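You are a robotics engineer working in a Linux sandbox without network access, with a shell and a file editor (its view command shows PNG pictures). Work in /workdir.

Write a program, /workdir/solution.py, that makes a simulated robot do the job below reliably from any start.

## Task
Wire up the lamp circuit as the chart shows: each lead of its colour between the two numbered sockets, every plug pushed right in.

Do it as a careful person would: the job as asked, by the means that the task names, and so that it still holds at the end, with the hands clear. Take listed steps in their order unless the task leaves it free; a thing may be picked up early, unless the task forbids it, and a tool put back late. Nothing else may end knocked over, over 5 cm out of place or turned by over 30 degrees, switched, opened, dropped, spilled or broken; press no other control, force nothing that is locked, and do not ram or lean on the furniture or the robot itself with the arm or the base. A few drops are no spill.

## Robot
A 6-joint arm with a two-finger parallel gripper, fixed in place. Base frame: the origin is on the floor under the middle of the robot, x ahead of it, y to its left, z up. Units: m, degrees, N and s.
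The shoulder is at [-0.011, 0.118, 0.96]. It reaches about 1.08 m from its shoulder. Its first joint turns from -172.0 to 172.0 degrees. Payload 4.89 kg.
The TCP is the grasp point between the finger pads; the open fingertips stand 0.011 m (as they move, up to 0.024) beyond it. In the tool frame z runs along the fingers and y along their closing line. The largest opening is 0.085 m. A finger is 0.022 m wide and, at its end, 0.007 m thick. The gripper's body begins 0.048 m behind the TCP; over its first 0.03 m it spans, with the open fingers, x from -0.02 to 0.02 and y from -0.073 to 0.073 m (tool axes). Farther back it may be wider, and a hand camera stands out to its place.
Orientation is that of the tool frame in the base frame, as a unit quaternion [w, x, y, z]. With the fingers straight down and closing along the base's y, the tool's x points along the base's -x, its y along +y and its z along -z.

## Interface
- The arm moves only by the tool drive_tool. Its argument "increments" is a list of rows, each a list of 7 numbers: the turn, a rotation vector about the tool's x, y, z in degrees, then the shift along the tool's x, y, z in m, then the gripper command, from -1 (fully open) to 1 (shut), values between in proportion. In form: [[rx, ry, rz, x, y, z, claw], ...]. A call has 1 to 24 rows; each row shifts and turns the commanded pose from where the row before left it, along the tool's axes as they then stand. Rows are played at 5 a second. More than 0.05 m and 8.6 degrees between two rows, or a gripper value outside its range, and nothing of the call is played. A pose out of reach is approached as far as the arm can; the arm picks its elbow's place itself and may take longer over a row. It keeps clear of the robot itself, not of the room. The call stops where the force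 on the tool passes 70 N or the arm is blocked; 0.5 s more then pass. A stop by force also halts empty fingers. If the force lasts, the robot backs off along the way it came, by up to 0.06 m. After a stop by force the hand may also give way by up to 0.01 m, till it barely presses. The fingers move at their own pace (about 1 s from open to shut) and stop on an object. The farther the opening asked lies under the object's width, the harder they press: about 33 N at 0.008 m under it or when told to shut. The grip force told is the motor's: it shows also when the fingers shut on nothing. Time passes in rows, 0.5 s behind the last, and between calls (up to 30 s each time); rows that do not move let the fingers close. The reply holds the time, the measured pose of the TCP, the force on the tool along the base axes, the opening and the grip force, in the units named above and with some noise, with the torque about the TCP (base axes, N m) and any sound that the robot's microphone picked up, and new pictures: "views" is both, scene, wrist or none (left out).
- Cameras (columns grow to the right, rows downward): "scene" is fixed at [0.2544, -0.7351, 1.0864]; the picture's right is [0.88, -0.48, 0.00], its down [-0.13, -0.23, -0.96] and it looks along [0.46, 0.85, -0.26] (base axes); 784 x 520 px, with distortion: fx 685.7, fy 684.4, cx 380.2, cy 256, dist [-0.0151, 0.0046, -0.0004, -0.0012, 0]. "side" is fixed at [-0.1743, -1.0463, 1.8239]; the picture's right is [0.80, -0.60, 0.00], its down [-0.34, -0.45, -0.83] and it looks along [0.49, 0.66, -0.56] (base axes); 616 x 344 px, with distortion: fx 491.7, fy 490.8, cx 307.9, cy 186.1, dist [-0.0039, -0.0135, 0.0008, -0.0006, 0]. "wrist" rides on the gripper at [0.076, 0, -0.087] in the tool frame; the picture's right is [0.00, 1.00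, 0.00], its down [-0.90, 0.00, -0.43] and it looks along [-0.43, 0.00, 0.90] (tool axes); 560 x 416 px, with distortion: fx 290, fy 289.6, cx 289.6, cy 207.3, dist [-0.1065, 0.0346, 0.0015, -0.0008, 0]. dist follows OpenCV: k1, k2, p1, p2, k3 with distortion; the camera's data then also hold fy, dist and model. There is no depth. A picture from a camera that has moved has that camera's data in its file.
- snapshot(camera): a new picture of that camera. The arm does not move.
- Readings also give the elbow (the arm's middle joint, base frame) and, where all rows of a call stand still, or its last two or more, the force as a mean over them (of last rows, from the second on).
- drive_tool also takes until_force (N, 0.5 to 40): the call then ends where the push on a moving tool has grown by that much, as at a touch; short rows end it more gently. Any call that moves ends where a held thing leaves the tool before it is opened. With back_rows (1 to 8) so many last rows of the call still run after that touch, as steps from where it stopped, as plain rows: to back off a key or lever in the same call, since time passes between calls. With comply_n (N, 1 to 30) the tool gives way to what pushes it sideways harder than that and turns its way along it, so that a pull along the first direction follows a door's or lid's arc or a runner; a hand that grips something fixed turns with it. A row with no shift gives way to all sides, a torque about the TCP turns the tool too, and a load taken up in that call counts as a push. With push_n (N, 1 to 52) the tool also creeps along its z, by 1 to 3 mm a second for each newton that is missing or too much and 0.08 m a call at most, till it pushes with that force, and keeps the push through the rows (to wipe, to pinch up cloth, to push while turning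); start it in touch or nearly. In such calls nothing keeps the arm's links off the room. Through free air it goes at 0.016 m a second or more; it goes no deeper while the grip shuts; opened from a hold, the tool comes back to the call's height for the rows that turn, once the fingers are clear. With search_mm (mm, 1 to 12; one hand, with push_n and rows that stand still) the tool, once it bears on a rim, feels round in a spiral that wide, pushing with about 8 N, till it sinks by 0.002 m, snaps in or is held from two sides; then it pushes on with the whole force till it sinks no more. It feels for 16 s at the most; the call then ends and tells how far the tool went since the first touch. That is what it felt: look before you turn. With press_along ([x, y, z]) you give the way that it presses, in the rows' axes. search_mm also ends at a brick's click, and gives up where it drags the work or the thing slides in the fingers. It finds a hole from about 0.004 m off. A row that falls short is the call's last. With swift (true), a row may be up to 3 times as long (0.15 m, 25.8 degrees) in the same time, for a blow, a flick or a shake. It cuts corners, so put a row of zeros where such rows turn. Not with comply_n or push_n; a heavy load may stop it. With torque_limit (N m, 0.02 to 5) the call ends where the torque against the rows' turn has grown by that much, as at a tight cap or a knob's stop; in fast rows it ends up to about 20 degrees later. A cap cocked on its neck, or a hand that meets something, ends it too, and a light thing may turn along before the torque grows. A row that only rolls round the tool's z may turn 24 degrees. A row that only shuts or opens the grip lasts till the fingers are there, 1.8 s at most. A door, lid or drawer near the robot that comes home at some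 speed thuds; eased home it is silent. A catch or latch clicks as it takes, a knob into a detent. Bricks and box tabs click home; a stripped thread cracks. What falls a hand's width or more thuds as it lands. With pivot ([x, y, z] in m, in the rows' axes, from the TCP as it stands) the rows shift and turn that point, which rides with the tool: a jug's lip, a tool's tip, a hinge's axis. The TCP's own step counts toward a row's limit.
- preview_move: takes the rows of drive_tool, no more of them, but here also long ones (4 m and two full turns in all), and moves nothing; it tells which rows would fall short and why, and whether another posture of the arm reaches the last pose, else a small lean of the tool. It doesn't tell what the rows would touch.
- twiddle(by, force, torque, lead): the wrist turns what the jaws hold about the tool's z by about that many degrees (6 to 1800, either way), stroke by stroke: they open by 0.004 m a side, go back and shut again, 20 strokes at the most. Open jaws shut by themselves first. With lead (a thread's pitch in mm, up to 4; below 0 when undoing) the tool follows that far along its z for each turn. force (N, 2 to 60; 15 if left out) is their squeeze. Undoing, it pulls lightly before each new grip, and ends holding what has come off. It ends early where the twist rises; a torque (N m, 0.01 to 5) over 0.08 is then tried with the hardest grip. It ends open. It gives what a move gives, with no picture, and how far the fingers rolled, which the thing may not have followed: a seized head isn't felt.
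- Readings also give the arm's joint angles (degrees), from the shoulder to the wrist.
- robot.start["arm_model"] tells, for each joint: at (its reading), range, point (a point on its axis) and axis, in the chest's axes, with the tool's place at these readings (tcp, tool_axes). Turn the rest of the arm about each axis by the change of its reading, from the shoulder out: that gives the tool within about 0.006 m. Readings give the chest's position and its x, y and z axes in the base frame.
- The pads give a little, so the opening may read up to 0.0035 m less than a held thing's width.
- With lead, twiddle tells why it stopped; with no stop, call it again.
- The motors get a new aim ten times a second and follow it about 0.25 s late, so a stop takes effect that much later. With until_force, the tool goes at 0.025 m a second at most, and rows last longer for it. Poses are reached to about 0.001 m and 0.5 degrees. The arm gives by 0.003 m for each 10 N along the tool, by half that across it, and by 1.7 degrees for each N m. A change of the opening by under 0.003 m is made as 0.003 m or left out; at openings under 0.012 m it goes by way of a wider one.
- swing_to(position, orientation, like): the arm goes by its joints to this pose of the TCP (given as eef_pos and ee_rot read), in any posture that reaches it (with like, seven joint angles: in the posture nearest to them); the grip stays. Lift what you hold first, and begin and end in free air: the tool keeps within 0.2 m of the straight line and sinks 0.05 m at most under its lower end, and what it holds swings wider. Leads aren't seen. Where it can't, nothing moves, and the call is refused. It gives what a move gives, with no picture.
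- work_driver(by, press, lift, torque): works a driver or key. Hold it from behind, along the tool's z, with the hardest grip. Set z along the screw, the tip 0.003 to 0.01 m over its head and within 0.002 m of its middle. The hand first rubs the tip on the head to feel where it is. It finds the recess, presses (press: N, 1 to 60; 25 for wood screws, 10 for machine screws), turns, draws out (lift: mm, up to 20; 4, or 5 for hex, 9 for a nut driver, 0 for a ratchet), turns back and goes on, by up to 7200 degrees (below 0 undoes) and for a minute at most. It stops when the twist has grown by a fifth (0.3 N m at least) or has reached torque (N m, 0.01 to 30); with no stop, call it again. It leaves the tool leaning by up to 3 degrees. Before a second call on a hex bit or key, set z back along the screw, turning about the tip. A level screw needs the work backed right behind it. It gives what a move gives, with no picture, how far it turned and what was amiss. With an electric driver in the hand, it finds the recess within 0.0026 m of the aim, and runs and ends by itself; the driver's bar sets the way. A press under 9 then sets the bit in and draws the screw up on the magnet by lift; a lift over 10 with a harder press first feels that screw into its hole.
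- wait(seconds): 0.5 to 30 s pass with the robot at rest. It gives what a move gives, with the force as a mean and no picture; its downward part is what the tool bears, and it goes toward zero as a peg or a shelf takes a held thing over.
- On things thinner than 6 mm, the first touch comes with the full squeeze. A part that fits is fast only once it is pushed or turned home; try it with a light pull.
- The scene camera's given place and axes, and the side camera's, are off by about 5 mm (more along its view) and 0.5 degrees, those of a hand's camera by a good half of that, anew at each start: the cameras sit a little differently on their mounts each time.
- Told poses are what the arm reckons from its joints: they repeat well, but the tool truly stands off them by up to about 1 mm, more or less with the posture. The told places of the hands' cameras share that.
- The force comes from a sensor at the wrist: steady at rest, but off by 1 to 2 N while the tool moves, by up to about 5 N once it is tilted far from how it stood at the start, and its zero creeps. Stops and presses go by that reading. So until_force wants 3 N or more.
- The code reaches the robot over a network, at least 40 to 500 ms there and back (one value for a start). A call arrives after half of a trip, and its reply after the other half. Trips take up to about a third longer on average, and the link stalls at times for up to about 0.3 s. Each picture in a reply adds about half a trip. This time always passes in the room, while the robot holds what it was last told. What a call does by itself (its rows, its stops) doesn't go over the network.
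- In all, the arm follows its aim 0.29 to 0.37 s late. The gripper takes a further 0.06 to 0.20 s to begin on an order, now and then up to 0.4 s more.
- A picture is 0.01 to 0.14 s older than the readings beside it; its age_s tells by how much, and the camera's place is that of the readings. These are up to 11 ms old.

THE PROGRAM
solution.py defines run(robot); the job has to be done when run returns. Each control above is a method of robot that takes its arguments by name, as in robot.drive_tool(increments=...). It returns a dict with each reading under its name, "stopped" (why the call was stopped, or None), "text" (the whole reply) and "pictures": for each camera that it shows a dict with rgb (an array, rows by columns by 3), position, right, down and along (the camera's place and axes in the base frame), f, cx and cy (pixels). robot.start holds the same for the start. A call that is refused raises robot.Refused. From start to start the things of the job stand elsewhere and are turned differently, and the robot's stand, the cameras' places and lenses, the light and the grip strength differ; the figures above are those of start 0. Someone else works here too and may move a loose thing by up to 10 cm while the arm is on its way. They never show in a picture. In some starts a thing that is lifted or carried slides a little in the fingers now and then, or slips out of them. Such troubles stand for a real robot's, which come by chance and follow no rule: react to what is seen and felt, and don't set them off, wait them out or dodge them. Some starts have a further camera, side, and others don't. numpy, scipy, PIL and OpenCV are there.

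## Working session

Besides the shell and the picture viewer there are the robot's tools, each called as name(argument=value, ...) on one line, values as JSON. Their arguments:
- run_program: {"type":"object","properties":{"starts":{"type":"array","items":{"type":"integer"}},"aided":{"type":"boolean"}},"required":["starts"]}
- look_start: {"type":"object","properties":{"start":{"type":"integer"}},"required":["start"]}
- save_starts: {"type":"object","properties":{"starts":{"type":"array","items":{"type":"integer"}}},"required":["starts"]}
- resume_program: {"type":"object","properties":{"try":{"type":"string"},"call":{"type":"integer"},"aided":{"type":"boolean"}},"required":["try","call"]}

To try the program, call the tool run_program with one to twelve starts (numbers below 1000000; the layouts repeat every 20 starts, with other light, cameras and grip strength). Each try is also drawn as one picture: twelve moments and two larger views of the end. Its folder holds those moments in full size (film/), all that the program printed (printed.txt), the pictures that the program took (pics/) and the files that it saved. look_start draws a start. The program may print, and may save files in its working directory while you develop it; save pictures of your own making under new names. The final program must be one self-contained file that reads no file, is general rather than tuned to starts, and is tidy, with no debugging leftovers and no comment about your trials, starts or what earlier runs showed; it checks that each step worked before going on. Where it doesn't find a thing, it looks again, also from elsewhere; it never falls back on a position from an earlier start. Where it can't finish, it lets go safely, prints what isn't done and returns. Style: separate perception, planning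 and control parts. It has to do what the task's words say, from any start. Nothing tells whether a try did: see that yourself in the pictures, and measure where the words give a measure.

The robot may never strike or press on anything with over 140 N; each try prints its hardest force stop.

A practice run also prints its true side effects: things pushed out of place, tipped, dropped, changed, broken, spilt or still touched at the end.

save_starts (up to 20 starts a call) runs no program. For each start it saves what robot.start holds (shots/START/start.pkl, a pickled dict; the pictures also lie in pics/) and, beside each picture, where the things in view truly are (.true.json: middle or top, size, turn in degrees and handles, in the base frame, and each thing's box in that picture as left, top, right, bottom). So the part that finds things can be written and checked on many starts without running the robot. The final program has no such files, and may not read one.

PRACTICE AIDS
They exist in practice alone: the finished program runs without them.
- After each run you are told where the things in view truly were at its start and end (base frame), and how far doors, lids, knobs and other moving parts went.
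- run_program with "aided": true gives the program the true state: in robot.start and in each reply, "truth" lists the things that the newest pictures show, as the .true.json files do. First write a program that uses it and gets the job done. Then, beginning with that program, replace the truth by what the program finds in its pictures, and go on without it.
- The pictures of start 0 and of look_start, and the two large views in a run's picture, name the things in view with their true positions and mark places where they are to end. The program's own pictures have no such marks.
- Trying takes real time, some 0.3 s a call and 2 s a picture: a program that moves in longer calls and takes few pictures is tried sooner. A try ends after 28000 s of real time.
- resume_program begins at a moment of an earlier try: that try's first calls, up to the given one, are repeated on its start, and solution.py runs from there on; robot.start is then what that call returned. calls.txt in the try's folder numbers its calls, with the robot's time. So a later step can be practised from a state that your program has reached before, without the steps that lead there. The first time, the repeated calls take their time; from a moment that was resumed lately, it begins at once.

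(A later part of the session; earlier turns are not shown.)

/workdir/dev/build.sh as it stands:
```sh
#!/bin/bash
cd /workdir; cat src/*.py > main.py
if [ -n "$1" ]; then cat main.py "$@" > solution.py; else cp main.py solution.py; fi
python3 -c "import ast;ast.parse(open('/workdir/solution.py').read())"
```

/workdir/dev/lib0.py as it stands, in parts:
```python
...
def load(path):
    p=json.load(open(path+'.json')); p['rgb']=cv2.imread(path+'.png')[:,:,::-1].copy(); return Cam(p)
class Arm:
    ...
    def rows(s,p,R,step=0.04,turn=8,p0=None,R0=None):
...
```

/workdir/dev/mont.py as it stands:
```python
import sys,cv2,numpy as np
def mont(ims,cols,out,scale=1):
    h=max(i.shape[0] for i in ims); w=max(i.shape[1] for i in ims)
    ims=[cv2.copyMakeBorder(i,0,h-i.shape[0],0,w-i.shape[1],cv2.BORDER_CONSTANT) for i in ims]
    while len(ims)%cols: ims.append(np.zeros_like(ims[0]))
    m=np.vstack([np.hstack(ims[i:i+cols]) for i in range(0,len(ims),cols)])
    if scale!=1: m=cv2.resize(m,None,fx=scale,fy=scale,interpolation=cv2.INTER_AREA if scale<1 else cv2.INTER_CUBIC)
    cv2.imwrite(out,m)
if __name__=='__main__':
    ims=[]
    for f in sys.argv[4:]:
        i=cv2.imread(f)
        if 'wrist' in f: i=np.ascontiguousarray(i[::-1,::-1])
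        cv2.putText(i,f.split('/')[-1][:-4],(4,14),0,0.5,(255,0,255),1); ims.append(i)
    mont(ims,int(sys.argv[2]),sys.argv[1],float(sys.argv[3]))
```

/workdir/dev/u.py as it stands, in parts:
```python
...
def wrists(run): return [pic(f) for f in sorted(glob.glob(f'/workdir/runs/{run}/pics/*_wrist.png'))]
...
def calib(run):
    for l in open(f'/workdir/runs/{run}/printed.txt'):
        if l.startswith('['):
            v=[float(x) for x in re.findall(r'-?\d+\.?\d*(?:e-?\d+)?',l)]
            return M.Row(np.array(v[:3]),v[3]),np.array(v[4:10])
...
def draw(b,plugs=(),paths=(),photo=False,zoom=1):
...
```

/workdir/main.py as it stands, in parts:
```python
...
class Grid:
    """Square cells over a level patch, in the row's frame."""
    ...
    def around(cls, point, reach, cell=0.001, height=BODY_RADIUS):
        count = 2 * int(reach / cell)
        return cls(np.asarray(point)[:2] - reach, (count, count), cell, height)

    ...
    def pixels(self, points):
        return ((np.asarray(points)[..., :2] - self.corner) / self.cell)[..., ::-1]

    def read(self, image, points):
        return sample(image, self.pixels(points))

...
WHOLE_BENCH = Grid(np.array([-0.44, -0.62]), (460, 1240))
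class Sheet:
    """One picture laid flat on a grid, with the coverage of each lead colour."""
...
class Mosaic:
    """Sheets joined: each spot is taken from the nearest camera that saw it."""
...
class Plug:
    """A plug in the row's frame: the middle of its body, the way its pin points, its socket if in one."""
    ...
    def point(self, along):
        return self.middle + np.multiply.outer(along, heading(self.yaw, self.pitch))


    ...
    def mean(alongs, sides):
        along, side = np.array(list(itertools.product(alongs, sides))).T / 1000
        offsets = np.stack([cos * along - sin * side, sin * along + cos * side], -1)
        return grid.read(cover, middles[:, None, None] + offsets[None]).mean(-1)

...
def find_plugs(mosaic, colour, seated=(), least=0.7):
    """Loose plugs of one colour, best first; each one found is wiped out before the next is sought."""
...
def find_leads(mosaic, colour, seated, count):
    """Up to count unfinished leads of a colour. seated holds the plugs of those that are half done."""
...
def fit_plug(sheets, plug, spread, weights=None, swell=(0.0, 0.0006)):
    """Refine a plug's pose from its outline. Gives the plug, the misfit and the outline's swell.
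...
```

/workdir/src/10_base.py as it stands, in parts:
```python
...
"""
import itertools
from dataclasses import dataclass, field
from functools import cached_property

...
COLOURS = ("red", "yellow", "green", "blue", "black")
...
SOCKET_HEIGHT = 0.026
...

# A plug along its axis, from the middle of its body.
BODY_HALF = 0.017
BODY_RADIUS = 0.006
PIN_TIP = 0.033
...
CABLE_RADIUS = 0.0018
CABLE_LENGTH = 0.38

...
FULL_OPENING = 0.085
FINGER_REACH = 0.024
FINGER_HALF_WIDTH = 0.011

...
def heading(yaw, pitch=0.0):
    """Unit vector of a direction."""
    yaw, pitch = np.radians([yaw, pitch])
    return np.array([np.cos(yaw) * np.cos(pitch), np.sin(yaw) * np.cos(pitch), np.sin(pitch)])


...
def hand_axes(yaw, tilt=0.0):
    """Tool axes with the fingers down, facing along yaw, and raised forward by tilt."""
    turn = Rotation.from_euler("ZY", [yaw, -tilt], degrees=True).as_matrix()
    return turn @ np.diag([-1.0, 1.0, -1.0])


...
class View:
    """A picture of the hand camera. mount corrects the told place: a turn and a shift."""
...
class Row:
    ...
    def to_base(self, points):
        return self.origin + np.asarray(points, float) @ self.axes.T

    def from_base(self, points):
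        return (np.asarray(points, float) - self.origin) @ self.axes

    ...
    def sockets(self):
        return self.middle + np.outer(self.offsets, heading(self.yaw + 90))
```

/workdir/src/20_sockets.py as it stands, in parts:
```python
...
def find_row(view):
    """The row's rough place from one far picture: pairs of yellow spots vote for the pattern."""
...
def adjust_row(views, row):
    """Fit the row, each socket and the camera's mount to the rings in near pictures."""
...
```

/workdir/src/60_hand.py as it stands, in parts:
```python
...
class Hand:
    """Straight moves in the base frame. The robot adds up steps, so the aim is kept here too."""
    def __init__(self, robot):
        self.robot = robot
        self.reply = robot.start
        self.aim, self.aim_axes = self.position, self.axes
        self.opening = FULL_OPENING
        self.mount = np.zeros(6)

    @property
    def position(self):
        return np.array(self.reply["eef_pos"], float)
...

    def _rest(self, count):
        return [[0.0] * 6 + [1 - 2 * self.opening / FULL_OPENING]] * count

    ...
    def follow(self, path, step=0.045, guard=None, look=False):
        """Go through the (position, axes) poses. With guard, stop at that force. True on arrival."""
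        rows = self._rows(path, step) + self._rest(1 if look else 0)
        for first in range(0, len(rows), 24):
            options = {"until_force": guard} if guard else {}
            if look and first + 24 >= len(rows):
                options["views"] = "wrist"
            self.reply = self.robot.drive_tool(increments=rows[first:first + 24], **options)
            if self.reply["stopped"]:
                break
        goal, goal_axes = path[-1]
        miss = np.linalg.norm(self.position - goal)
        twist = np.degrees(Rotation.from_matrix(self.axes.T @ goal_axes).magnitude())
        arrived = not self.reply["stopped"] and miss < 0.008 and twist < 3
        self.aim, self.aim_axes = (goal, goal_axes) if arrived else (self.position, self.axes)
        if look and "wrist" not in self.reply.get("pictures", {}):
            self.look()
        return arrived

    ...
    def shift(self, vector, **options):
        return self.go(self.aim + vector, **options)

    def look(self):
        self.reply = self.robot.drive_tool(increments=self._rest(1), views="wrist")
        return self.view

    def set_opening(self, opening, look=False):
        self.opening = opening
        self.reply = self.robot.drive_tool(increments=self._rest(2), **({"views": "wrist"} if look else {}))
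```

View /workdir/start0/pics/000_scene.png

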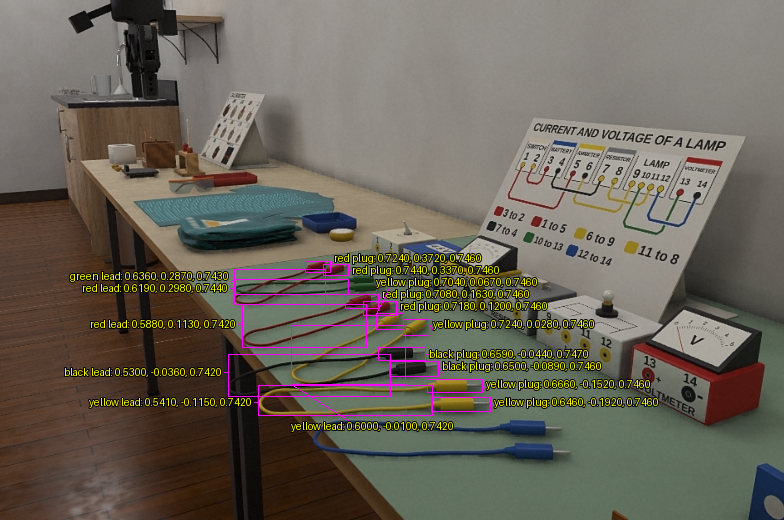

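```bash
cd /workdir && cat > dev/m4.py <<'EOF'
from u import *
ims=[]
for s in [1,10,14]:
    run=f'006_start{s}'; row,mount=calib(run); t=time.time()
    b=M.Mosaic([M.Sheet(M.View(p,mount),row,M.WHOLE_BENCH,0.085) for p in wrists(run)[-3:]]); t1=time.time()
    ims.append(draw(b,photo=True))
mont(ims,1,'/workdir/v/a.png')
EOF
python3 dev/m4.py; cat runs/007_start0/printed.txt | head -40; cat runs/007_start0/calls.txt | head -10
```

```text
(0, 0, 0, 0) tip [ 9.1 -0.3 -0.1] [-3.2 -2.2  0.7] 0.0125 False None
(0, 2, 0, 0) tip [ 8.1 -0.4 -0. ] [-5.7 -1.2 -3.1] 0.0125 False None
(0, 3, 0, 0) tip [ 9.4 -0.4  0.4] [-3.1 -1.  -3.4] 0.0125 False None
(0, -2, 0, 0) tip [ 1.5 -0.1 -2.4] [-1.4 -0.1  0.2] 0.0125 True None
(0, -3, 0, 0) tip [ 1.5  0.2 -2.7] [-0.7  0.5 -0.5] 0.0125 True None
(2, 0, 0, 0) tip [1.9 1.6 0.3] [-0.7  0.   0.7] 0.0125 True None
(3, 0, 0, 0) tip [ 1.7  3.4 -0.4] [-1.1 -0.3  0. ] 0.0125 True None
(0, 0, 4, 0) tip [ 2.9 -0.2 -0.1] [-0.4  0.2  1. ] 0.0125 True None
(0, 0, -4, 0) tip [ 6.7 -0.2  0.4] [-0.5 -1.2 -0.3] 0.0125 True None
(0, 0, 8, 0) tip [ 1.8  0.2 -0.6] [-0.2 -0.5  0.2] 0.0125 True None
in tip [ 8.  -0.3  0.2] [-5.6 -1.9  0.5] 0.0125 False None
18 tip [15.2 -0.4  0.2] [-12.3  -1.8   2.2] 0.0125 False None
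21 tip [18.8 -0.3 -0.1] [-9.6 -1.7  1.9] 0.0125 False snap
24 tip [19.7 -0.5 -0.1] [-16.7  -3.7   3.1] 0.0125 False None
27 tip [20.  -0.5 -0.7] [-22.7  -3.6   3.2] 0.0125 False None
30 tip [22.4 -0.4 -1.2] [-26.3  -3.6   3.4] 0.0125 False None
34 tip [24.9 -0.2 -1.8] [-30.   -2.7   4.2] 0.0125 False None
back tip [24.8 -0.5 -1.1] [ 0.1 -3.2 -5.7] 0.0125 False None
14 tip [14.7 -0.3 -0.1] [ 4.  -4.4 -7. ] 0.0125 False None
12 tip [12.  -0.4 -0.5] [ 0.7 -3.9 -5.7] 0.0125 False pop
10 tip [10.6 -0.2 -0.1] [ 1.8 -3.7 -6.3] 0.0125 False None
8 tip [8.  0.2 1.2] [-1.9 -2.5 -3.1] 0.0125 False None
6 tip [6.8 1.1 3.3] [ 0.1 -0.4  0.7] 0.0125 False None
1 4.2 s drive_tool
2 5.0 s drive_tool
3 5.9 s drive_tool
4 6.7 s drive_tool
5 7.6 s drive_tool
6 8.4 s drive_tool
7 10.2 s drive_tool
8 11.1 s drive_tool
9 13.1 s drive_tool
10 13.9 s drive_tool
```

View /workdir/v/a.png

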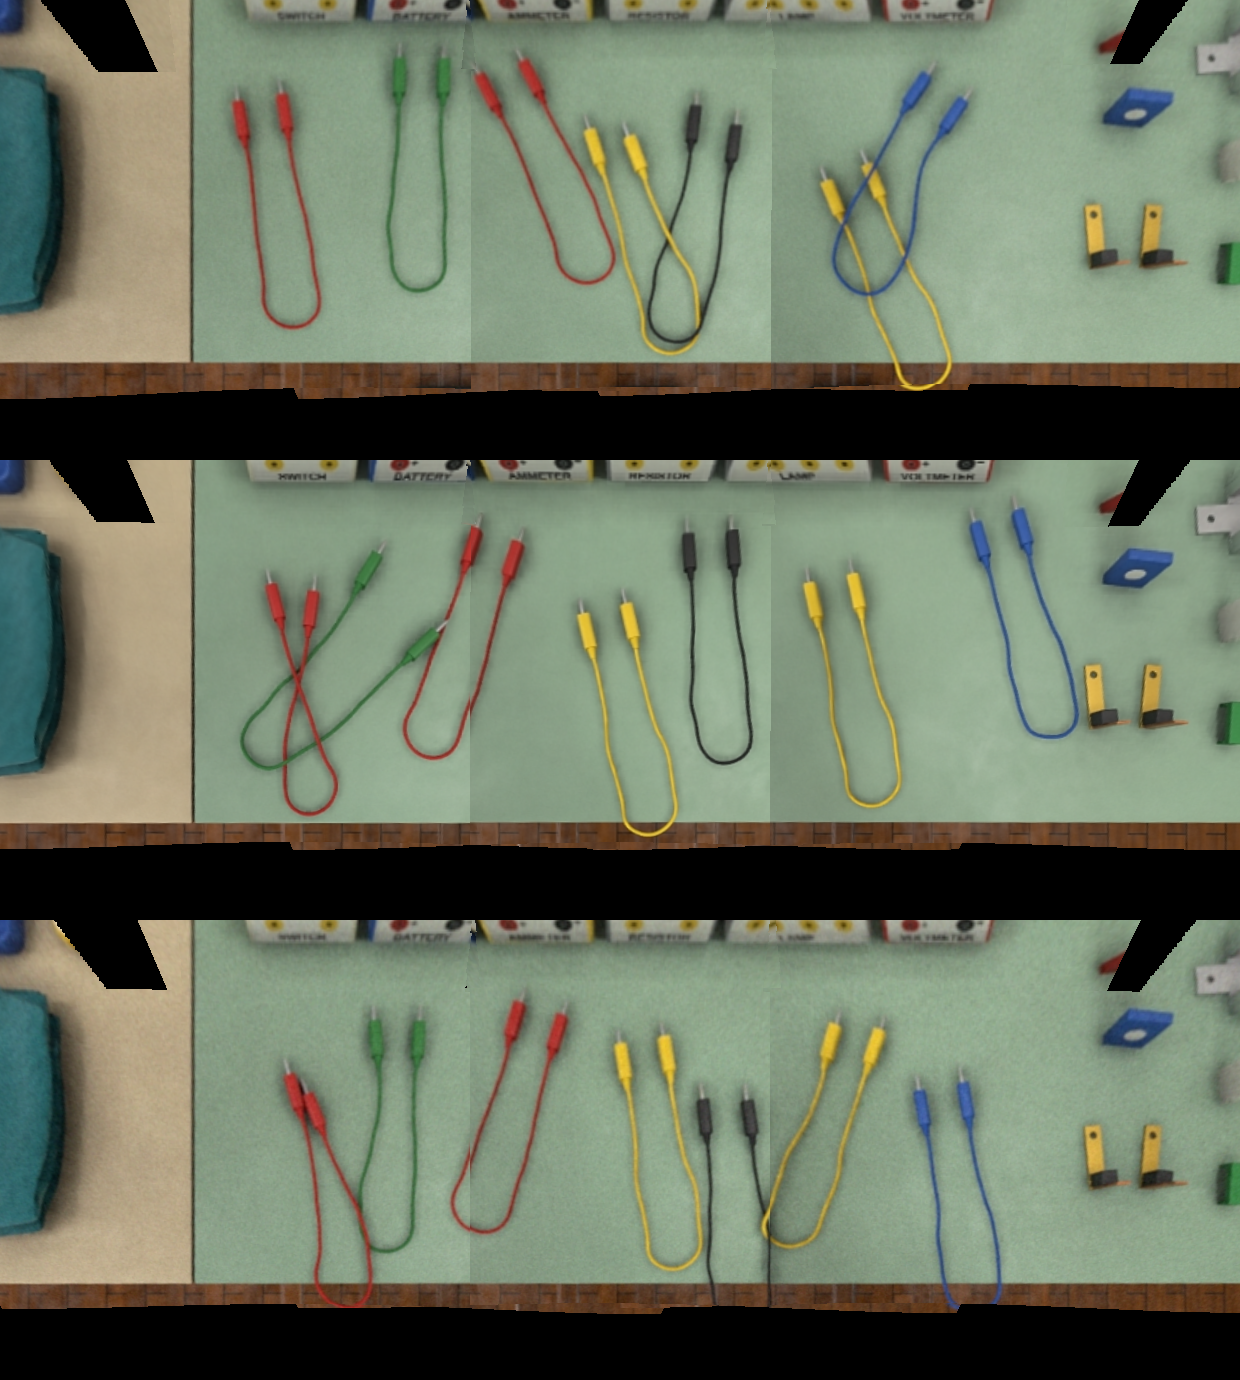

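```bash
cd /workdir && python3 - <<'EOF'
import pickle,numpy as np
s=pickle.load(open('shots/0/start.pkl','rb'))
print([k for k in s])
m=s['arm_model']
for j in m['joints'] if isinstance(m,dict) and 'joints' in m else [m]: print(j)
EOF
ls runs/007_start0/pics runs/003_start0/pics | head -40; sed -n 1,200p runs/007_start0/calls.txt | tail -3
python3 dev/mont.py v/a.png 2 1 $(ls runs/007_start0/pics/*_wrist.png | head -3) $(ls runs/003_start0/pics/*_wrist.png | tail -1)
```

```text
['stopped', 'text', 'time_s', 'eef_pos', 'ee_rot', 'force', 'torque', 'grip_width', 'grasp_force', 'joint angles', 'elbow', 'chest position', 'chest axes', 'pictures', 'arm_model']
{'at': [30.83, 6.91, 0.0, 94.84, 101.73, 89.99, 30.84], 'range': [[-170.0, 170.0], [-95.0, 112.0], [0.0, 0.0], [2.0, 164.0], [-66.0, 273.0], [-170.0, 170.0], [-175.0, 175.0]], 'point': [[0.06, 0.0, 0.0], [-0.0107, 0.1185, 0.0], [-0.0107, 0.1185, 0.0], [0.1003, 0.0322, 0.4219], [0.4299, 0.2289, 0.3421], [0.3648, 0.338, 0.3421], [0.4506, 0.3892, 0.242]], 'axis': [[0.0, 0.0, 1.0], [-0.5125, 0.8587, 0.0], [0.0, 0.0, 0.0], [-0.5125, 0.8587, 0.0], [0.5125, -0.8587, 0.0], [-0.8587, -0.5125, 0.0003], [-0.0004, 0.0001, -1.0]], 'slides': [False, False, False, False, False, False, False], 'tcp': [0.4506, 0.3892, 0.1], 'tool_axes': [[-1.0, 0.0002, 0.0004], [0.0002, 1.0, 0.0001], [-0.0004, 0.0001, -1.0]]}
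runs/003_start0/pics:
000_scene.json
000_scene.png
000_side.json
000_side.png
000_wrist.json
000_wrist.png
025_wrist.json
025_wrist.png
027_wrist.json
027_wrist.png
028_scene.json
028_scene.png
028_wrist.json
028_wrist.png
029_scene.json
029_scene.png
029_wrist.json
029_wrist.png
030_scene.json
030_scene.png
030_wrist.json
030_wrist.png
031_wrist.json
031_wrist.png
032_scene.json
032_scene.png
032_wrist.json
032_wrist.png

runs/007_start0/pics:
034_wrist.json
034_wrist.png
072_wrist.json
072_wrist.png
081_wrist.json
081_wrist.png
082_wrist.json
082_wrist.png
089_wrist.json
69 92.1 s drive_tool
70 93.1 s drive_tool
71 94.0 s drive_tool
```

View /workdir/v/a.png

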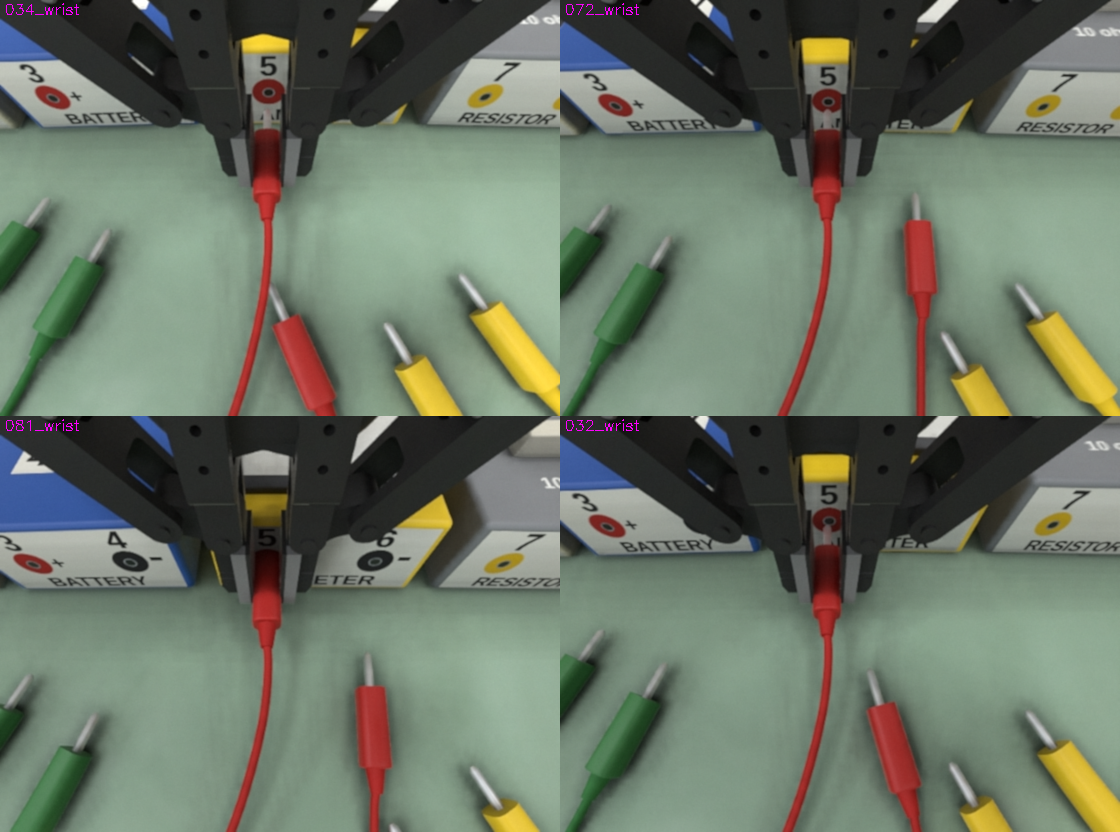

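```bash
cd /workdir && sed -i 's/^CABLE_LENGTH = 0.38/CABLE_LENGTH = 0.40/' src/10_base.py && python3 - <<'EOF'
import re
s=open('src/10_base.py').read()
s=s.replace('''# A plug along its axis''','''# The chart: each lead's colour and its two sockets.
CHART = (("red", 3, 2), ("red", 1, 5), ("yellow", 6, 9), ("yellow", 11, 8), ("black", 7, 4),
         ("green", 10, 13), ("blue", 12, 14))

# A plug along its axis''')
s=s.replace("FINGER_REACH = 0.024\n","FINGER_REACH = 0.0243\n")
open('src/10_base.py','w').write(s)
EOF
cat > src/50_plan.py <<'EOF'

# ======================================================================== planning


@dataclass
class Move:
    """A loose plug, the lead that it belongs to, and the socket it is to go into."""
    lead: Lead
    plug: Plug
    socket: int


def choose_move(leads, wires, seated, offsets):
    """Finish a half-done lead; else begin the one whose loop will cover the fewest loose plugs."""
    options = []
    for colour, *ends in wires:
        free = [k for k in ends if k not in seated]
        low, high = sorted(offsets[ends])
        for lead in leads:
            loose = [plug for plug in lead.plugs if plug.socket is None]
            fixed = [plug.socket for plug in lead.plugs if plug.socket is not None]
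            if lead.plugs[0].colour != colour or sorted(fixed + free) != sorted(ends):
                continue
            covered = sum(low - 0.02 < plug.middle[1] < high + 0.02
                          for other in leads if other is not lead for plug in other.plugs if plug.socket is None)
            haul = abs(np.mean([plug.middle[1] for plug in lead.plugs]) - (low + high) / 2)
            rival = min(abs(np.mean([plug.middle[1] for plug in lead.plugs]) - offsets[list(e)].mean())
                        for c, *e in wires if c == colour and not all(k in seated for k in e))
            for plug, socket in itertools.product(loose, free):
                other = next((p for p in loose if p is not plug), None)
                cost = -100 if fixed else covered + 20 * (haul - rival)
                if other is not None:
                    rest = next(k for k in free if k != socket)
                    cost += 0.3 * ((plug.middle[1] - other.middle[1]) * (offsets[socket] - offsets[rest]) < 0)
                    cost += abs(offsets[socket] - other.middle[1])
                options.append((cost, Move(lead, plug, socket)))
    return min(options, key=lambda option: option[0])[1] if options else None
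EOF
cat > src/70_job.py <<'EOF'

# ======================================================================== job


class Job:
    def __init__(self, robot):
        self.hand = Hand(robot)
        self.row = None
        self.wires = [(colour, a - 1, b - 1) for colour, a, b in CHART]
        self.seated = {}

    def go(self, position, yaw=0.0, tilt=0.0, **options):
        return self.hand.go(self.row.to_base(position), hand_axes(self.row.yaw + yaw, tilt), **options)

    @property
    def at(self):
        return self.row.from_base(self.hand.position)

    def survey(self):
        hand = self.hand
        hand.go([0.48, 0.05, 1.05], hand_axes(0, 40), look=True)
        self.row = find_row(hand.view)
        views = []
        for side, yaw, tilt, back, up in ((0.24, -25, 35, 0.10, 0.12), (0.22, 30, 5, 0.08, 0.12), (0, 0, 50, 0.11, 0.13),
                                          (-0.22, -30, 5, 0.08, 0.12), (-0.24, 25, 35, 0.10, 0.12)):
            self.go(np.array([0, side, up]) - back * heading(yaw), yaw, tilt, look=True)
            views.append(hand.view)
        self.row, hand.mount = adjust_row(views, self.row)

    def overview(self):
        self.hand.opening = FULL_OPENING
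        sides = sorted((-0.3, 0.0, 0.3), key=lambda side: -side * self.at[1])
        sheets = []
        for side in sides:
            self.go([-0.235, side, 0.31], look=True)
            sheets.append(Sheet(self.hand.view, self.row, WHOLE_BENCH, FULL_OPENING))
        return Mosaic(sheets)

    def seated_plugs(self):
        plugs = []
        for colour, *ends in self.wires:
            for k in ends:
                if k in self.seated:
                    plugs.append(Plug.seated(colour, self.row, k))
                    if all(e in self.seated for e in ends):
                        plugs[-1].score = 0
        return plugs

    def find_all_leads(self, mosaic):
        seated = self.seated_plugs()
        leads = []
        for colour in COLOURS:
            count = sum(c == colour and not all(k in self.seated for k in ends) for c, *ends in self.wires)
            if count:
                leads += find_leads(mosaic, colour, seated, count)
        return leads

    def inspect(self, plug):
        grid = Grid.around(plug.middle, 0.09)
        sheets = []
        for side in sorted((-0.035, 0.035), key=lambda s: -s * (self.at - plug.middle) @ heading(plug.yaw + 90)):
            spot = plug.middle + side * heading(plug.yaw + 90)
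            self.go([min(spot[0] + 0.015, -0.035), spot[1], 0.085], look=True)
            sheets.append(Sheet(self.hand.view, self.row, grid, FULL_OPENING))
        found = find_plugs(Mosaic(sheets, sheets[-1]), plug.colour, self.seated_plugs())
        found = [p for p in found if np.linalg.norm(p.middle - plug.middle) < 0.02]
        if not found:
            return None
        near = min(found, key=lambda p: np.linalg.norm(p.middle - plug.middle))
        fitted, misfit, swell = fit_plug(sheets, near, (0.004, 0.004, 0.004, 8, 10))
        log('fit', fitted.middle * 1000, round(fitted.yaw, 1), round(fitted.pitch, 1), round(misfit, 3), round(swell * 1000, 2))
        if abs(fitted.middle[2] - BODY_RADIUS) < 0.0015 and abs(fitted.pitch) < 3:
            fitted, misfit, swell = fit_plug(sheets, near, (0.004, 0.004, 1e-5, 8, 1e-3))
        return fitted

    def pick(self, plug):
        hand = self.hand
        spot = plug.point(-0.004)
        hand.opening = 0.022
        self.go([spot[0], spot[1], 0.085], plug.yaw)
        self.go([spot[0], spot[1], 0.045], plug.yaw)
        arrived = self.go([spot[0], spot[1], 0.026], plug.yaw, step=0.004, guard=5)
        before = self.at
        hand.set_opening(0.0, look=True)
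        log('grip', arrived, before * 1000, self.at * 1000, hand.width, hand.force)
        if not 0.0105 < hand.width < 0.0145:
            hand.set_opening(0.022)
            hand.shift([0, 0, 0.07])
            return None
        offset = plug.middle - self.at
        held = Plug(plug.colour, np.array([offset @ heading(plug.yaw), 0, offset[2]]), 0.0, plug.pitch)
        hand.shift([0, 0, 0.05], step=0.015, look=True)
        return held

    def insert(self, held, socket):
        hand = self.hand
        tilt = -held.pitch
        turn = Rotation.from_euler("Y", -tilt, degrees=True).as_matrix()
        hole = np.array([0, self.row.offsets[socket], SOCKET_HEIGHT + 0.0005])
        entry = hole - turn @ held.point(PIN_TIP)
        start = self.at
        way = abs(entry[1] - start[1])
        height = np.clip(0.06 + 0.3 * way, 0.075, 0.18)
        self.go([min(start[0], -0.10), start[1], height], 0, tilt, step=0.02)
        self.go([-0.10, entry[1], height], 0, tilt, step=0.02)
        self.go(entry + [-0.02, 0, 0.02], 0, tilt, step=0.02)
        self.go(entry + [-0.007, 0, 0], 0, tilt, step=0.01, look=True)
        log('front', (self.at - entry) * 1000, hand.width, hand.force)
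        if hand.width < 0.009:
            hand.set_opening(0.022)
            hand.shift([0, 0, 0.05])
            return False
        for offset in ((0, 0), (0, 2), (0, -2), (2, 0), (-2, 0), (0, 4), (0, -4)):
            aim = entry + np.r_[0, offset] / 1000
            self.go(aim + [-0.004, 0, 0], 0, tilt, step=0.01)
            entered = self.go(aim + [0.009, 0, 0], 0, tilt, step=0.002, guard=7)
            log('try', offset, entered, (self.at - entry) * 1000, hand.force)
            if entered or (self.at - entry)[0] > 0.006:
                break
            hand.look()
        else:
            self.go(entry + [-0.08, 0, -0.017], 0, tilt, step=0.01)
            hand.set_opening(0.022)
            hand.shift([0, 0, 0.06])
            return False
        hand.sounds.clear()
        for depth in (0.018, 0.020, 0.022, 0.024, 0.026, 0.028):
            self.go(aim + [depth, 0, 0], 0, tilt, step=0.003)
            log('push', depth, (self.at - entry) * 1000, hand.force, hand.sounds)
            if "snap" in hand.sounds:
                break
        snapped = "snap" in hand.sounds
        self.go(aim + [depth - 0.003, 0, 0], 0, tilt, step=0.003)
        hand.set_opening(0.022, look=True)
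        hand.shift([0, 0, 0.06], step=0.02)
        log('released', hand.sounds)
        return True

    def work(self):
        if self.row is None:
            self.survey()
        for cycle in range(22):
            mark(self)
            mosaic = self.overview()
            leads = self.find_all_leads(mosaic)
            move = choose_move(leads, self.wires, self.seated, self.row.offsets)
            show(self, mosaic, leads, move)
            if move is None:
                break
            plug = self.inspect(move.plug)
            held = plug and abs(plug.yaw) < 110 and self.pick(plug)
            if held and self.insert(held, move.socket):
                self.seated[move.socket] = plug.colour


def run(robot):
    Job(robot).work()
EOF
python3 - <<'EOF'
s=open('/workdir/src/60_hand.py').read()
s=s.replace('''        self.mount = np.zeros(6)

''','''        self.mount = np.zeros(6)
        self.sounds = []

''',1)
s=s.replace('''    def _rest(self, count):''','''    def _drive(self, rows, **options):
        self.reply = self.robot.drive_tool(increments=rows, **options)
        self.sounds += re.findall(r"[a-z]+", str(self.reply.get("heard") or ""))

    def _rest(self, count):''')
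s=s.replace("self.reply = self.robot.drive_tool(increments=rows[first:first + 24], **options)","self._drive(rows[first:first + 24], **options)")
s=s.replace('self.reply = self.robot.drive_tool(increments=self._rest(1), views="wrist")','self._drive(self._rest(1), views="wrist")')
s=s.replace('self.reply = self.robot.drive_tool(increments=self._rest(2), **({"views": "wrist"} if look else {}))','self._drive(self._rest(2), **({"views": "wrist"} if look else {}))')
open('/workdir/src/60_hand.py','w').write(s)
s=open('/workdir/src/10_base.py').read()
s=s.replace("import itertools\n","import itertools\nimport re\n")
open('/workdir/src/10_base.py','w').write(s)
EOF
cat > dev/t_log.py <<'EOF'


# ---- development only
import pickle as _pickle, copy as _copy
np.set_printoptions(precision=1, suppress=True, linewidth=200)
_N = [0]
_PICS = []
_PAL = np.array([[0,0,255],[0,220,255],[0,200,0],[255,80,0],[255,255,255]],float)


class _Rec:
    def __init__(self, robot):
        self._r = robot; self.start = robot.start; self.Refused = robot.Refused
    def __getattr__(self, name):
        f = getattr(self._r, name)
        def call(*a, **k):
            r = f(*a, **k); _N[0] += 1
            if r.get('pictures'):
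                _PICS.append((_N[0], {k: v for k, v in r.items() if k not in ('pictures', 'truth')},
                              {c: {k: v for k, v in p.items() if k != 'rgb'} for c, p in r['pictures'].items()}))
            if r.get('heard') or (r.get('stopped') and 'until_force' not in k): log('   !', r.get('heard'), r.get('stopped'))
            return r
        return call


def log(*a):
    print(f'{_N[0]:4d}', *[round(float(x), 4) if isinstance(x, (float, np.floating)) else x for x in a], flush=True)


def mark(job):
    state = {k: v for k, v in job.__dict__.items() if k != 'hand'}
    hand = {k: v for k, v in job.hand.__dict__.items() if k not in ('robot', 'reply')}
    def plain(v):
        if isinstance(v, Row): return ('Row', v.middle, v.yaw, v.offsets)
        if isinstance(v, Plug): return ('Plug', v.colour, v.middle, v.yaw, v.pitch, v.score, v.socket)
        if isinstance(v, dict): return {k: plain(x) for k, x in v.items()}
        if isinstance(v, list): return [plain(x) for x in v]
        return v
    _pickle.dump((plain(state), hand), open(f'state_{_N[0]:04d}.pkl', 'wb'))
    _pickle.dump(_PICS, open('pics.pkl', 'wb'))
    log('== seated', sorted(k + 1 for k in job.seated))


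def _draw(b, leads=(), chosen=None):
    g = b.grid
    def P(pt):
        x, y = g.pixels(pt); return (int(round(g.shape[1] - 0.5 - x)), int(round(g.shape[0] - 0.5 - y)))
    im = sum(p.image * (b.source == k)[..., None] * p.seen[..., None] for k, p in enumerate(b.sheets))[..., ::-1] * np.array([135, 160, 138])
    im = np.ascontiguousarray(np.uint8(np.clip(im, 0, 255))[::-1, ::-1])
    for l in leads:
        for q in l.cable[::3]: cv2.circle(im, P(q), 1, (255, 0, 255), -1)
        for p in l.plugs:
            cv2.arrowedLine(im, P(p.point(-0.017)), P(p.point(0.033)), (255, 255, 255) if p is chosen else (255, 0, 255), 1, tipLength=0.2)
    cv2.putText(im, str(_N[0]), (170, 440), 0, 0.8, (255, 255, 255), 2)
    return im


def show(job, mosaic, leads, move):
    cv2.imwrite(f'ov_{_N[0]:04d}.jpg', _draw(mosaic, leads, move and move.plug)[:, 150:1120])
    log('leads', ' '.join(f"{l.plugs[0].colour[:3]}{len(l.plugs)}:{l.score:.1f}" for l in leads),
        '| move', move and (move.plug.colour, move.plug.middle[:2] * 1000, round(move.plug.yaw), move.socket and move.socket + 1))


_run = run
def run(robot):
    _run(_Rec(robot))
    _pickle.dump(_PICS, open('pics.pkl', 'wb'))
EOF
dev/build.sh dev/t_log.py
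```

```text
(no output)
```

run_program(starts=[0,3,4])

```text
start 0: the program ran to its end; ended at 677 s after 368 calls; force stops 3, the hardest at 87 N; side effects: none; picture: runs/008_start0/film.png
truly, at the start (base frame, m): red lead middle [0.588, 0.113, 0.742]; red plug middle [0.708, 0.163, 0.746], turned -77.0 degrees; red plug middle [0.718, 0.12, 0.746], turned -77.0 degrees; red lead middle [0.619, 0.298, 0.744]; red plug middle [0.724, 0.372, 0.746], turned -68.0 degrees; red plug middle [0.744, 0.337, 0.746], turned -68.0 degrees; yellow lead middle [0.541, -0.115, 0.742]; yellow plug middle [0.666, -0.152, 0.746], turned -116.0 degrees; yellow plug middle [0.646, -0.192, 0.746], turned -116.0 degrees; yellow lead middle [0.6, -0.01, 0.742]; yellow plug middle [0.704, 0.067, 0.746], turned -64.0 degrees; yellow plug middle [0.724, 0.028, 0.746], turned -63.0 degrees; black lead middle [0.53, -0.036, 0.742]; black plug middle [0.659, -0.044, 0.747], turned -104.0 degrees; black plug middle [0.65, -0.089, 0.746], turned -100.0 degrees; green lead middle [0.636, 0.287, 0.743]
truly, at the end (base frame, m): red lead middle [0.719, 0.247, 0.749]; red plug middle [0.831, 0.368, 0.766], turned -90.0 degrees; red plug middle [0.831, 0.13, 0.766], turned -90.0 degrees; red lead middle [0.79, 0.2, 0.761]; red plug middle [0.831, 0.316, 0.766], turned -90.0 degrees; red plug middle [0.831, 0.249, 0.766], turned -90.0 degrees; yellow lead middle [0.78, -0.048, 0.767]; yellow plug middle [0.83, -0.041, 0.766], turned -90.0 degrees; yellow plug middle [0.831, -0.17, 0.766], turned -90.0 degrees; yellow lead middle [0.725, 0.004, 0.754]; yellow plug middle [0.83, 0.078, 0.766], turned -90.0 degrees; yellow plug middle [0.831, -0.104, 0.766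], turned -90.0 degrees; black lead middle [0.734, 0.111, 0.754]; black plug middle [0.83, 0.197, 0.766], turned -90.0 degrees; black plug middle [0.831, 0.011, 0.766], turned -90.0 degrees; green lead middle [0.797, 0.02, 0.758]
grip True [-147.1   38.7   25.1] [-147.1   38.7   25. ] 0.0125 [ 0.  -0.3  1.2]
 271 front [-7.3 -0.1 -1.1] 0.0125 [ 0.2 -0.3  0.9]
 273 try (0, 0) True [ 8.6 -0.1 -0.7] [-5.7 -0.4  3.6]
 274 push 0.018 [13.7 -0.4 -0.4] [-18.7  -0.2   5.9] []
 275 push 0.02 [14.1 -0.2 -0.8] [-20.5  -0.1   6.2] []
 276 push 0.022 [15.4 -0.1 -1.2] [-22.2  -1.5   5.8] []
 277    ! snap None
 277 push 0.024 [16.7  0.  -1.7] [-25.1  -0.7   5.8] ['snap']
 280 released ['snap']
 280 == seated [1, 2, 3, 5, 6, 8, 10, 11, 12, 14]
 283 leads yel2:3.0 gre1:1.4 bla2:1.6 | move ('yellow', array([-117.,    1.]), 38, 9)
 285 fit [-118.9    0.3    5.9] 39.1 0.7 0.103 0.41
 289 grip True [-122.3   -2.9   25. ] [-122.3   -2.9   25. ] 0.0125 [-0.7 -0.2  0.8]
 294 front [-7.6  0.1 -1.6] 0.0125 [-0.3 -0.1  0.4]
 296 try (0, 0) True [ 8.3 -0.3 -1.2] [-4.  -1.6  2.7]
 297    ! snap None
 297 push 0.018 [15.5 -0.3 -0.7] [-9.2 -0.7  4.3] ['snap']
 300 released ['snap']
 300 == seated [1, 2, 3, 5, 6, 8, 9, 10, 11, 12, 14]
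 303 leads gre1:1.4 bla2:1.5 | move ('black', array([-196., -114.]), -13, 7)
 305 fit [-197.  -113.2    2. ] -9.5 0.3 0.172 1.3
 309 grip True [-200.8 -112.1   24.9] [-200.7 -112.    24.9] 0.0125 [ 0.2 -0.3  1.2]
 314 front [-6.6 -0.5 -0.9] 0.0125 [-0.5 -0.5  1. ]
 316 try (0, 0) False [-0.3  0.4 -0.7] [-0.6 -1.   0.5]
 319 try (0, 2) False [-0.2 -0.8  1.4] [-0.4 -0.1  0.4]
 322 try (0, -2) False [-0.1  0.2 -1.4] [-0.6  0.4  0.2]
 325 try (2, 0) False [-0.2  1.9 -0.4] [-1.7  0.4  0.8]
 328 try (-2, 0) False [-0.2 -2.   0.6] [-1.1  0.3  0.3]
 331 try (0, 4) False [-0.1  0.1  3.1] [-1.5  0.8  0.5]
 334 try (0, -4) True [ 8.4  0.1 -4.5] [-4.1 -1.3 -1. ]
 335 push 0.018 [15.  -0.  -4.5] [-11.2  -1.6   0.1] []
 336    ! snap None
 336 push 0.02 [17.1  0.2 -4.4] [-10.6  -2.   -0.8] ['snap']
 339 released ['snap']
 339 == seated [1, 2, 3, 5, 6, 7, 8, 9, 10, 11, 12, 14]
 342 leads gre1:1.3 bla2:3.0 | move ('black', array([-162.,  -69.]), -62, 4)
 344 fit [-162.6  -69.     6.3] -63.0 0.9 0.181 0.58
 348 grip True [-163.8  -64.2   26.8] [-163.8  -64.2   26.9] 0.0125 [ 0.3 -0.3  1.2]
 353 front [-6.7  0.8  1.4] 0.0125 [-0.1 -0.3  1.3]
 355 try (0, 0) False [-2.3  0.8  2. ] [-1.3 -0.2  0.9]
 358 try (0, 2) False [-2.2 -0.1  0.5] [-0.4 -0.1  0.4]
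 361 try (0, -2) True [ 8.5 -0.1 -2.5] [-3.4 -1.  -2.7]
 362    ! snap None
 362 push 0.018 [14.7 -0.1 -1.9] [-12.9  -1.5   1.2] ['snap']
 365 released ['snap']
 365 == seated [1, 2, 3, 4, 5, 6, 7, 8, 9, 10, 11, 12, 14]
 368 leads gre1:1.3 | move None

start 3: the program ran to its end; ended at 720 s after 365 calls; force stops 0; side effects: none; picture: runs/008_start3/film.png
truly, at the start (base frame, m): red lead middle [0.455, 0.188, 0.742]; red plug middle [0.584, 0.208, 0.746], turned -91.0 degrees; red plug middle [0.583, 0.164, 0.746], turned -91.0 degrees; red lead middle [0.511, 0.327, 0.743]; red plug middle [0.615, 0.406, 0.746], turned -61.0 degrees; red plug middle [0.633, 0.366, 0.746], turned -65.0 degrees; yellow lead middle [0.5, -0.168, 0.742]; yellow plug middle [0.629, -0.152, 0.746], turned -93.0 degrees; yellow plug middle [0.627, -0.196, 0.746], turned -93.0 degrees; yellow lead middle [0.452, 0.019, 0.742]; yellow plug middle [0.546, 0.109, 0.746], turned -56.0 degrees; yellow plug middle [0.57, 0.073, 0.746], turned -56.0 degrees; black lead middle [0.461, -0.028, 0.744]; black plug middle [0.584, 0.014, 0.746], turned -81.0 degrees; black plug middle [0.591, -0.029, 0.746], turned -82.0 degrees; green lead middle [0.455, 0.262, 0.743]
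truly, at the end (base frame, m): red lead middle [0.455, 0.188, 0.742]; red plug middle [0.584, 0.208, 0.746], turned -91.0 degrees; red plug middle [0.583, 0.164, 0.746], turned -91.0 degrees; red lead middle [0.625, 0.312, 0.773]; red plug middle [0.681, 0.366, 0.766], turned -89.0 degrees; red plug middle [0.679, 0.299, 0.766], turned -90.0 degrees; yellow lead middle [0.493, -0.172, 0.743]; yellow plug middle [0.589, -0.093, 0.746], turned -59.0 degrees; yellow plug middle [0.606, -0.105, 0.746], turned -58.0 degrees; yellow lead middle [0.452, 0.019, 0.742]; yellow plug middle [0.546, 0.109, 0.746], turned -56.0 degrees; yellow plug middle [0.57, 0.073, 0.746], turned -56.0 degrees; black lead middle [0.461, -0.028, 0.744]; black plug middle [0.584, 0.014, 0.746], turned -81.0 degrees; black plug middle [0.591, -0.029, 0.746], turned -82.0 degrees; green lead middle [0.476, 0.287, 0.742]
alse [ -90.9 -190.8   36. ] [ -91.7 -190.    36.3] 0.0 [-0.3 -0.2  0.2]
 266 == seated [2, 3, 12, 14]
 269 leads red2:2.2 yel2:2.0 yel2:2.1 gre2:2.2 bla2:2.3 | move ('yellow', array([ -86., -187.]), 28, 11)
 271 fit [ -88.5 -187.3    7.2] 28.3 0.7 0.115 0.48
 275 grip False [ -92.  -187.9   36.4] [ -92.  -187.9   36.3] 0.0 [-0.2 -0.2 -0.2]
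 277 == seated [2, 3, 12, 14]
 280 leads red2:2.2 yel2:2.1 yel2:2.0 gre2:2.2 bla2:2.3 | move ('yellow', array([ -86., -187.]), 28, 11)
 282 fit [ -88.  -187.5    6.4] 28.4 0.7 0.113 0.56
 286 grip False [ -91.6 -188.3   36.5] [ -91.7 -188.5   37.1] 0.0 [ 0.  -0.7  2.1]
 288 == seated [2, 3, 12, 14]
 291 leads red2:2.2 yel2:2.0 yel2:2.1 gre2:2.2 bla2:2.3 | move ('yellow', array([ -86., -187.]), 28, 11)
 293 fit [ -88.2 -187.6    7. ] 28.5 0.9 0.113 0.49
 297 grip False [ -91.3 -189.5   36.2] [ -91.1 -189.6   37. ] 0.0 [ 0.2 -0.4  1.9]
 299 == seated [2, 3, 12, 14]
 302 leads red2:2.2 yel2:2.0 yel2:2.1 gre2:2.1 bla2:2.3 | move ('yellow', array([ -85., -185.]), 30, 11)
 304 fit [ -88.3 -186.8    6.4] 28.9 1.0 0.105 0.49
 308 grip False [ -91.  -188.    35.9] [ -91.  -188.    36.2] 0.0 [-0.2 -0.3  0.9]
 310 == seated [2, 3, 12, 14]
 313 leads red2:2.2 yel2:2.1 yel2:2.1 gre2:2.2 bla2:2.3 | move ('yellow', array([ -88., -185.]), 30, 11)
 315 fit [ -89.2 -185.6    6.2] 29.5 1.3 0.109 0.55
 319 grip False [ -93.2 -186.5   36.3] [ -93.2 -186.5   37.2] 0.0 [ 0.3 -0.4  2.8]
 321 == seated [2, 3, 12, 14]
 324 leads red2:2.2 yel2:2.1 yel2:2.1 gre2:2.2 bla2:2.3 | move ('yellow', array([ -87., -185.]), 30, 11)
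 326 fit [ -89.5 -185.8    6.6] 29.7 1.3 0.109 0.5
 330 grip False [ -93.  -187.6   35.9] [ -93.1 -187.5   36.9] 0.0 [ 0.5 -0.3  2.7]
 332 == seated [2, 3, 12, 14]
 335 leads red2:2.2 yel2:2.0 yel2:2.1 gre2:2.1 bla2:2.3 | move ('yellow', array([ -87., -184.]), 30, 11)
 337 fit [ -90.  -184.8    6.5] 30.0 1.1 0.107 0.51
 341 grip False [ -93.3 -186.4   36. ] [ -93.6 -185.7   37. ] 0.0 [ 0.4 -0.7  2.5]
 343 == seated [2, 3, 12, 14]
 346 leads red2:2.2 yel2:2.1 yel2:2.0 gre2:2.1 bla2:2.3 | move ('yellow', array([ -88., -183.]), 32, 11)
 348 fit [ -90.9 -184.1    7.1] 30.6 1.0 0.113 0.49
 352 grip False [ -93.7 -184.9   36.1] [ -93.6 -185.1   36.9] 0.0 [ 0.4 -0.4  2.5]
 354 == seated [2, 3, 12, 14]
 357 leads red2:2.2 yel2:2.0 yel2:2.1 gre2:2.2 bla2:2.3 | move ('yellow', array([ -90., -183.]), 32, 11)
 359 fit [ -91.1 -183.3    6.7] 31.2 1.1 0.11 0.49
 363 grip False [ -94.4 -185.4   35.9] [ -94.4 -185.5   36. ] 0.0 [-0.1 -0.1  0.4]

start 4: the program ran to its end; ended at 853 s after 476 calls; force stops 0; side effects: none; picture: runs/008_start4/film.png
truly, at the start (base frame, m): red lead middle [0.587, -0.012, 0.742]; red plug middle [0.707, 0.039, 0.746], turned -77.0 degrees; red plug middle [0.717, -0.004, 0.746], turned -77.0 degrees; red lead middle [0.528, 0.195, 0.742]; red plug middle [0.649, 0.244, 0.746], turned -77.0 degrees; red plug middle [0.658, 0.201, 0.746], turned -77.0 degrees; yellow lead middle [0.593, -0.33, 0.743]; yellow plug middle [0.706, -0.273, 0.746], turned -77.0 degrees; yellow plug middle [0.725, -0.315, 0.746], turned -77.0 degrees; yellow lead middle [0.616, -0.087, 0.742]; yellow plug middle [0.745, -0.075, 0.746], turned -94.0 degrees; yellow plug middle [0.742, -0.119, 0.746], turned -94.0 degrees; black lead middle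 [0.584, -0.154, 0.742]; black plug middle [0.713, -0.172, 0.746], turned -107.0 degrees; black plug middle [0.7, -0.214, 0.746], turned -108.0 degrees; green lead middle [0.615, 0.179, 0.744]
truly, at the end (base frame, m): red lead middle [0.669, 0.148, 0.751]; red plug middle [0.781, 0.269, 0.766], turned -90.0 degrees; red plug middle [0.781, 0.031, 0.766], turned -90.0 degrees; red lead middle [0.655, 0.191, 0.751]; red plug middle [0.781, 0.217, 0.766], turned -90.0 degrees; red plug middle [0.781, 0.149, 0.766], turned -90.0 degrees; yellow lead middle [0.671, -0.338, 0.744]; yellow plug middle [0.739, -0.232, 0.746], turned -53.0 degrees; yellow plug middle [0.783, -0.265, 0.747], turned -20.0 degrees; yellow lead middle [0.627, -0.075, 0.742]; yellow plug middle [0.766, -0.051, 0.746], turned -88.0 degrees; yellow plug middle [0.743, -0.118, 0.746], turned -97.0 degrees; black lead middle [0.563, -0.076, 0.744]; black plug middle [0.687, -0.088, 0.746], turned -92.0 degrees; black plug middle [0.69, -0.063, 0.746], turned -86.0 degrees; green lead middle [0.594, 0.186, 0.742]
-0.4  0.1]
 361 front [-7.5 -0.1  0. ] 0.0124 [-0.3 -1.   0.2]
 363 try (0, 0) False [ 6.5 -0.4 -0.3] [ 2.   0.5 -0.4]
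 364 push 0.018 [12.1 -0.3 -0.5] [-17.1  -0.5   2.5] []
 365 push 0.02 [12.6 -0.4 -0.3] [-20.   -0.6   2.9] []
 366    ! snap None
 366 push 0.022 [16.5 -0.6 -0.4] [-16.4  -0.5   0.9] ['snap']
 369 released ['snap']
 369 == seated [2, 3, 5, 12, 14]
 372 leads red2:3.1 yel2:2.0 yel2:1.9 gre2:1.9 bla2:2.2 | move ('red', array([-61., 123.]), -10, 0)
 374 fit [-64.1 124.3   6.7] -11.3 1.7 0.088 0.26
 378 grip True [-68.2 124.4  26.6] [-68.3 124.4  26.7] 0.0124 [-0.2 -0.5  1.9]
 383 front [-7.4 -0.  -0.9] 0.0124 [-0.4 -0.9  0.4]
 385 try (0, 0) False [ 7.  -0.5 -0.3] [-0.3 -0.9  0. ]
 386    ! snap None
 386 push 0.018 [12.5 -0.3 -0.3] [-16.3  -2.2   4.3] ['snap']
 389 released ['snap']
 389 == seated [1, 2, 3, 5, 12, 14]
 392 leads yel2:2.0 yel2:1.8 gre2:1.7 bla2:2.2 | move ('black', array([ -98., -138.]), -20, 7)
 394 fit [ -97.8 -137.3    3.8] -17.9 1.8 0.17 0.86
 398 grip True [-101.7 -136.5   28.4] [-101.7 -136.5   28.4] 0.0124 [ 0.4 -0.8  0.6]
 403 front [-7.1 -0.1  2. ] 0.0124 [-0.2 -0.5  0.7]
 405 try (0, 0) False [-1.2 -0.7  2.5] [-0.9 -0.9  0.2]
 408 try (0, 2) False [-1.3  0.4  1.9] [-1.2 -1.   0.1]
 411 try (0, -2) False [ 0.4 -0.3 -2.1] [ 0.4 -0.6  0.6]
 414 try (2, 0) False [-0.4  1.4 -0.5] [-0.8 -2.3 -0.5]
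 417 try (-2, 0) False [ 0.8 -0.7 -1. ] [-0.2 -0.7 -1.7]
 420 try (0, 4) False [-1.3 -0.4  5.8] [-1.  -0.7  0.3]
 423 try (0, -4) False [-1.1  0.  -4.3] [-0.4 -1.   0. ]
 427 == seated [1, 2, 3, 5, 12, 14]
 430 leads yel2:2.0 yel2:1.9 gre2:1.7 bla2:2.1 | move ('black', array([-85., -93.]), -20, 7)
 432 fit [-85.8 -91.9   4.3] -20.7 2.1 0.161 0.77
 436 grip True [-89.3 -89.5  24.8] [-89.4 -89.5  24.8] 0.0124 [ 0.2 -1.   0.5]
 441 front [-6.8  1.6 -0.6] 0.0124 [ 0.1 -1.9  0.1]
 443 try (0, 0) False [ 5.4  0.2 -1.2] [ 1.1 -3.4 -0.6]
 446 try (0, 2) False [-1.5  0.9  3.2] [-0.4 -0.8  0.3]
 449 try (0, -2) False [-0.6 -0.1 -2.3] [ 0.7 -0.7  0.3]
 452 try (2, 0) False [-0.4  1.2 -0.6] [-0.1 -1.6  0.1]
 455 try (-2, 0) False [ 5.7 -0.6 -0.9] [ 2.5 -0.4 -2.7]
 458 try (0, 4) False [-1.4 -0.5  5.4] [-1.1 -0.8 -0.1]
 461 try (0, -4) False [-1.8 -0.2 -4.5] [-0.2 -0.7  1. ]
 465 == seated [1, 2, 3, 5, 12, 14]
 468 leads yel2:2.0 yel2:1.8 gre2:1.7 bla2:2.1 | move ('yellow', array([ -11., -192.]), 64, 11)
 470 fit [ -12.  -194.     4.8] 74.4 7.2 0.096 0.76
 474 grip False [  -5.9 -198.9   62.4] [  -5.9 -198.9   63.3] 0.0229 [-4.7 -2.1  5.4]
```

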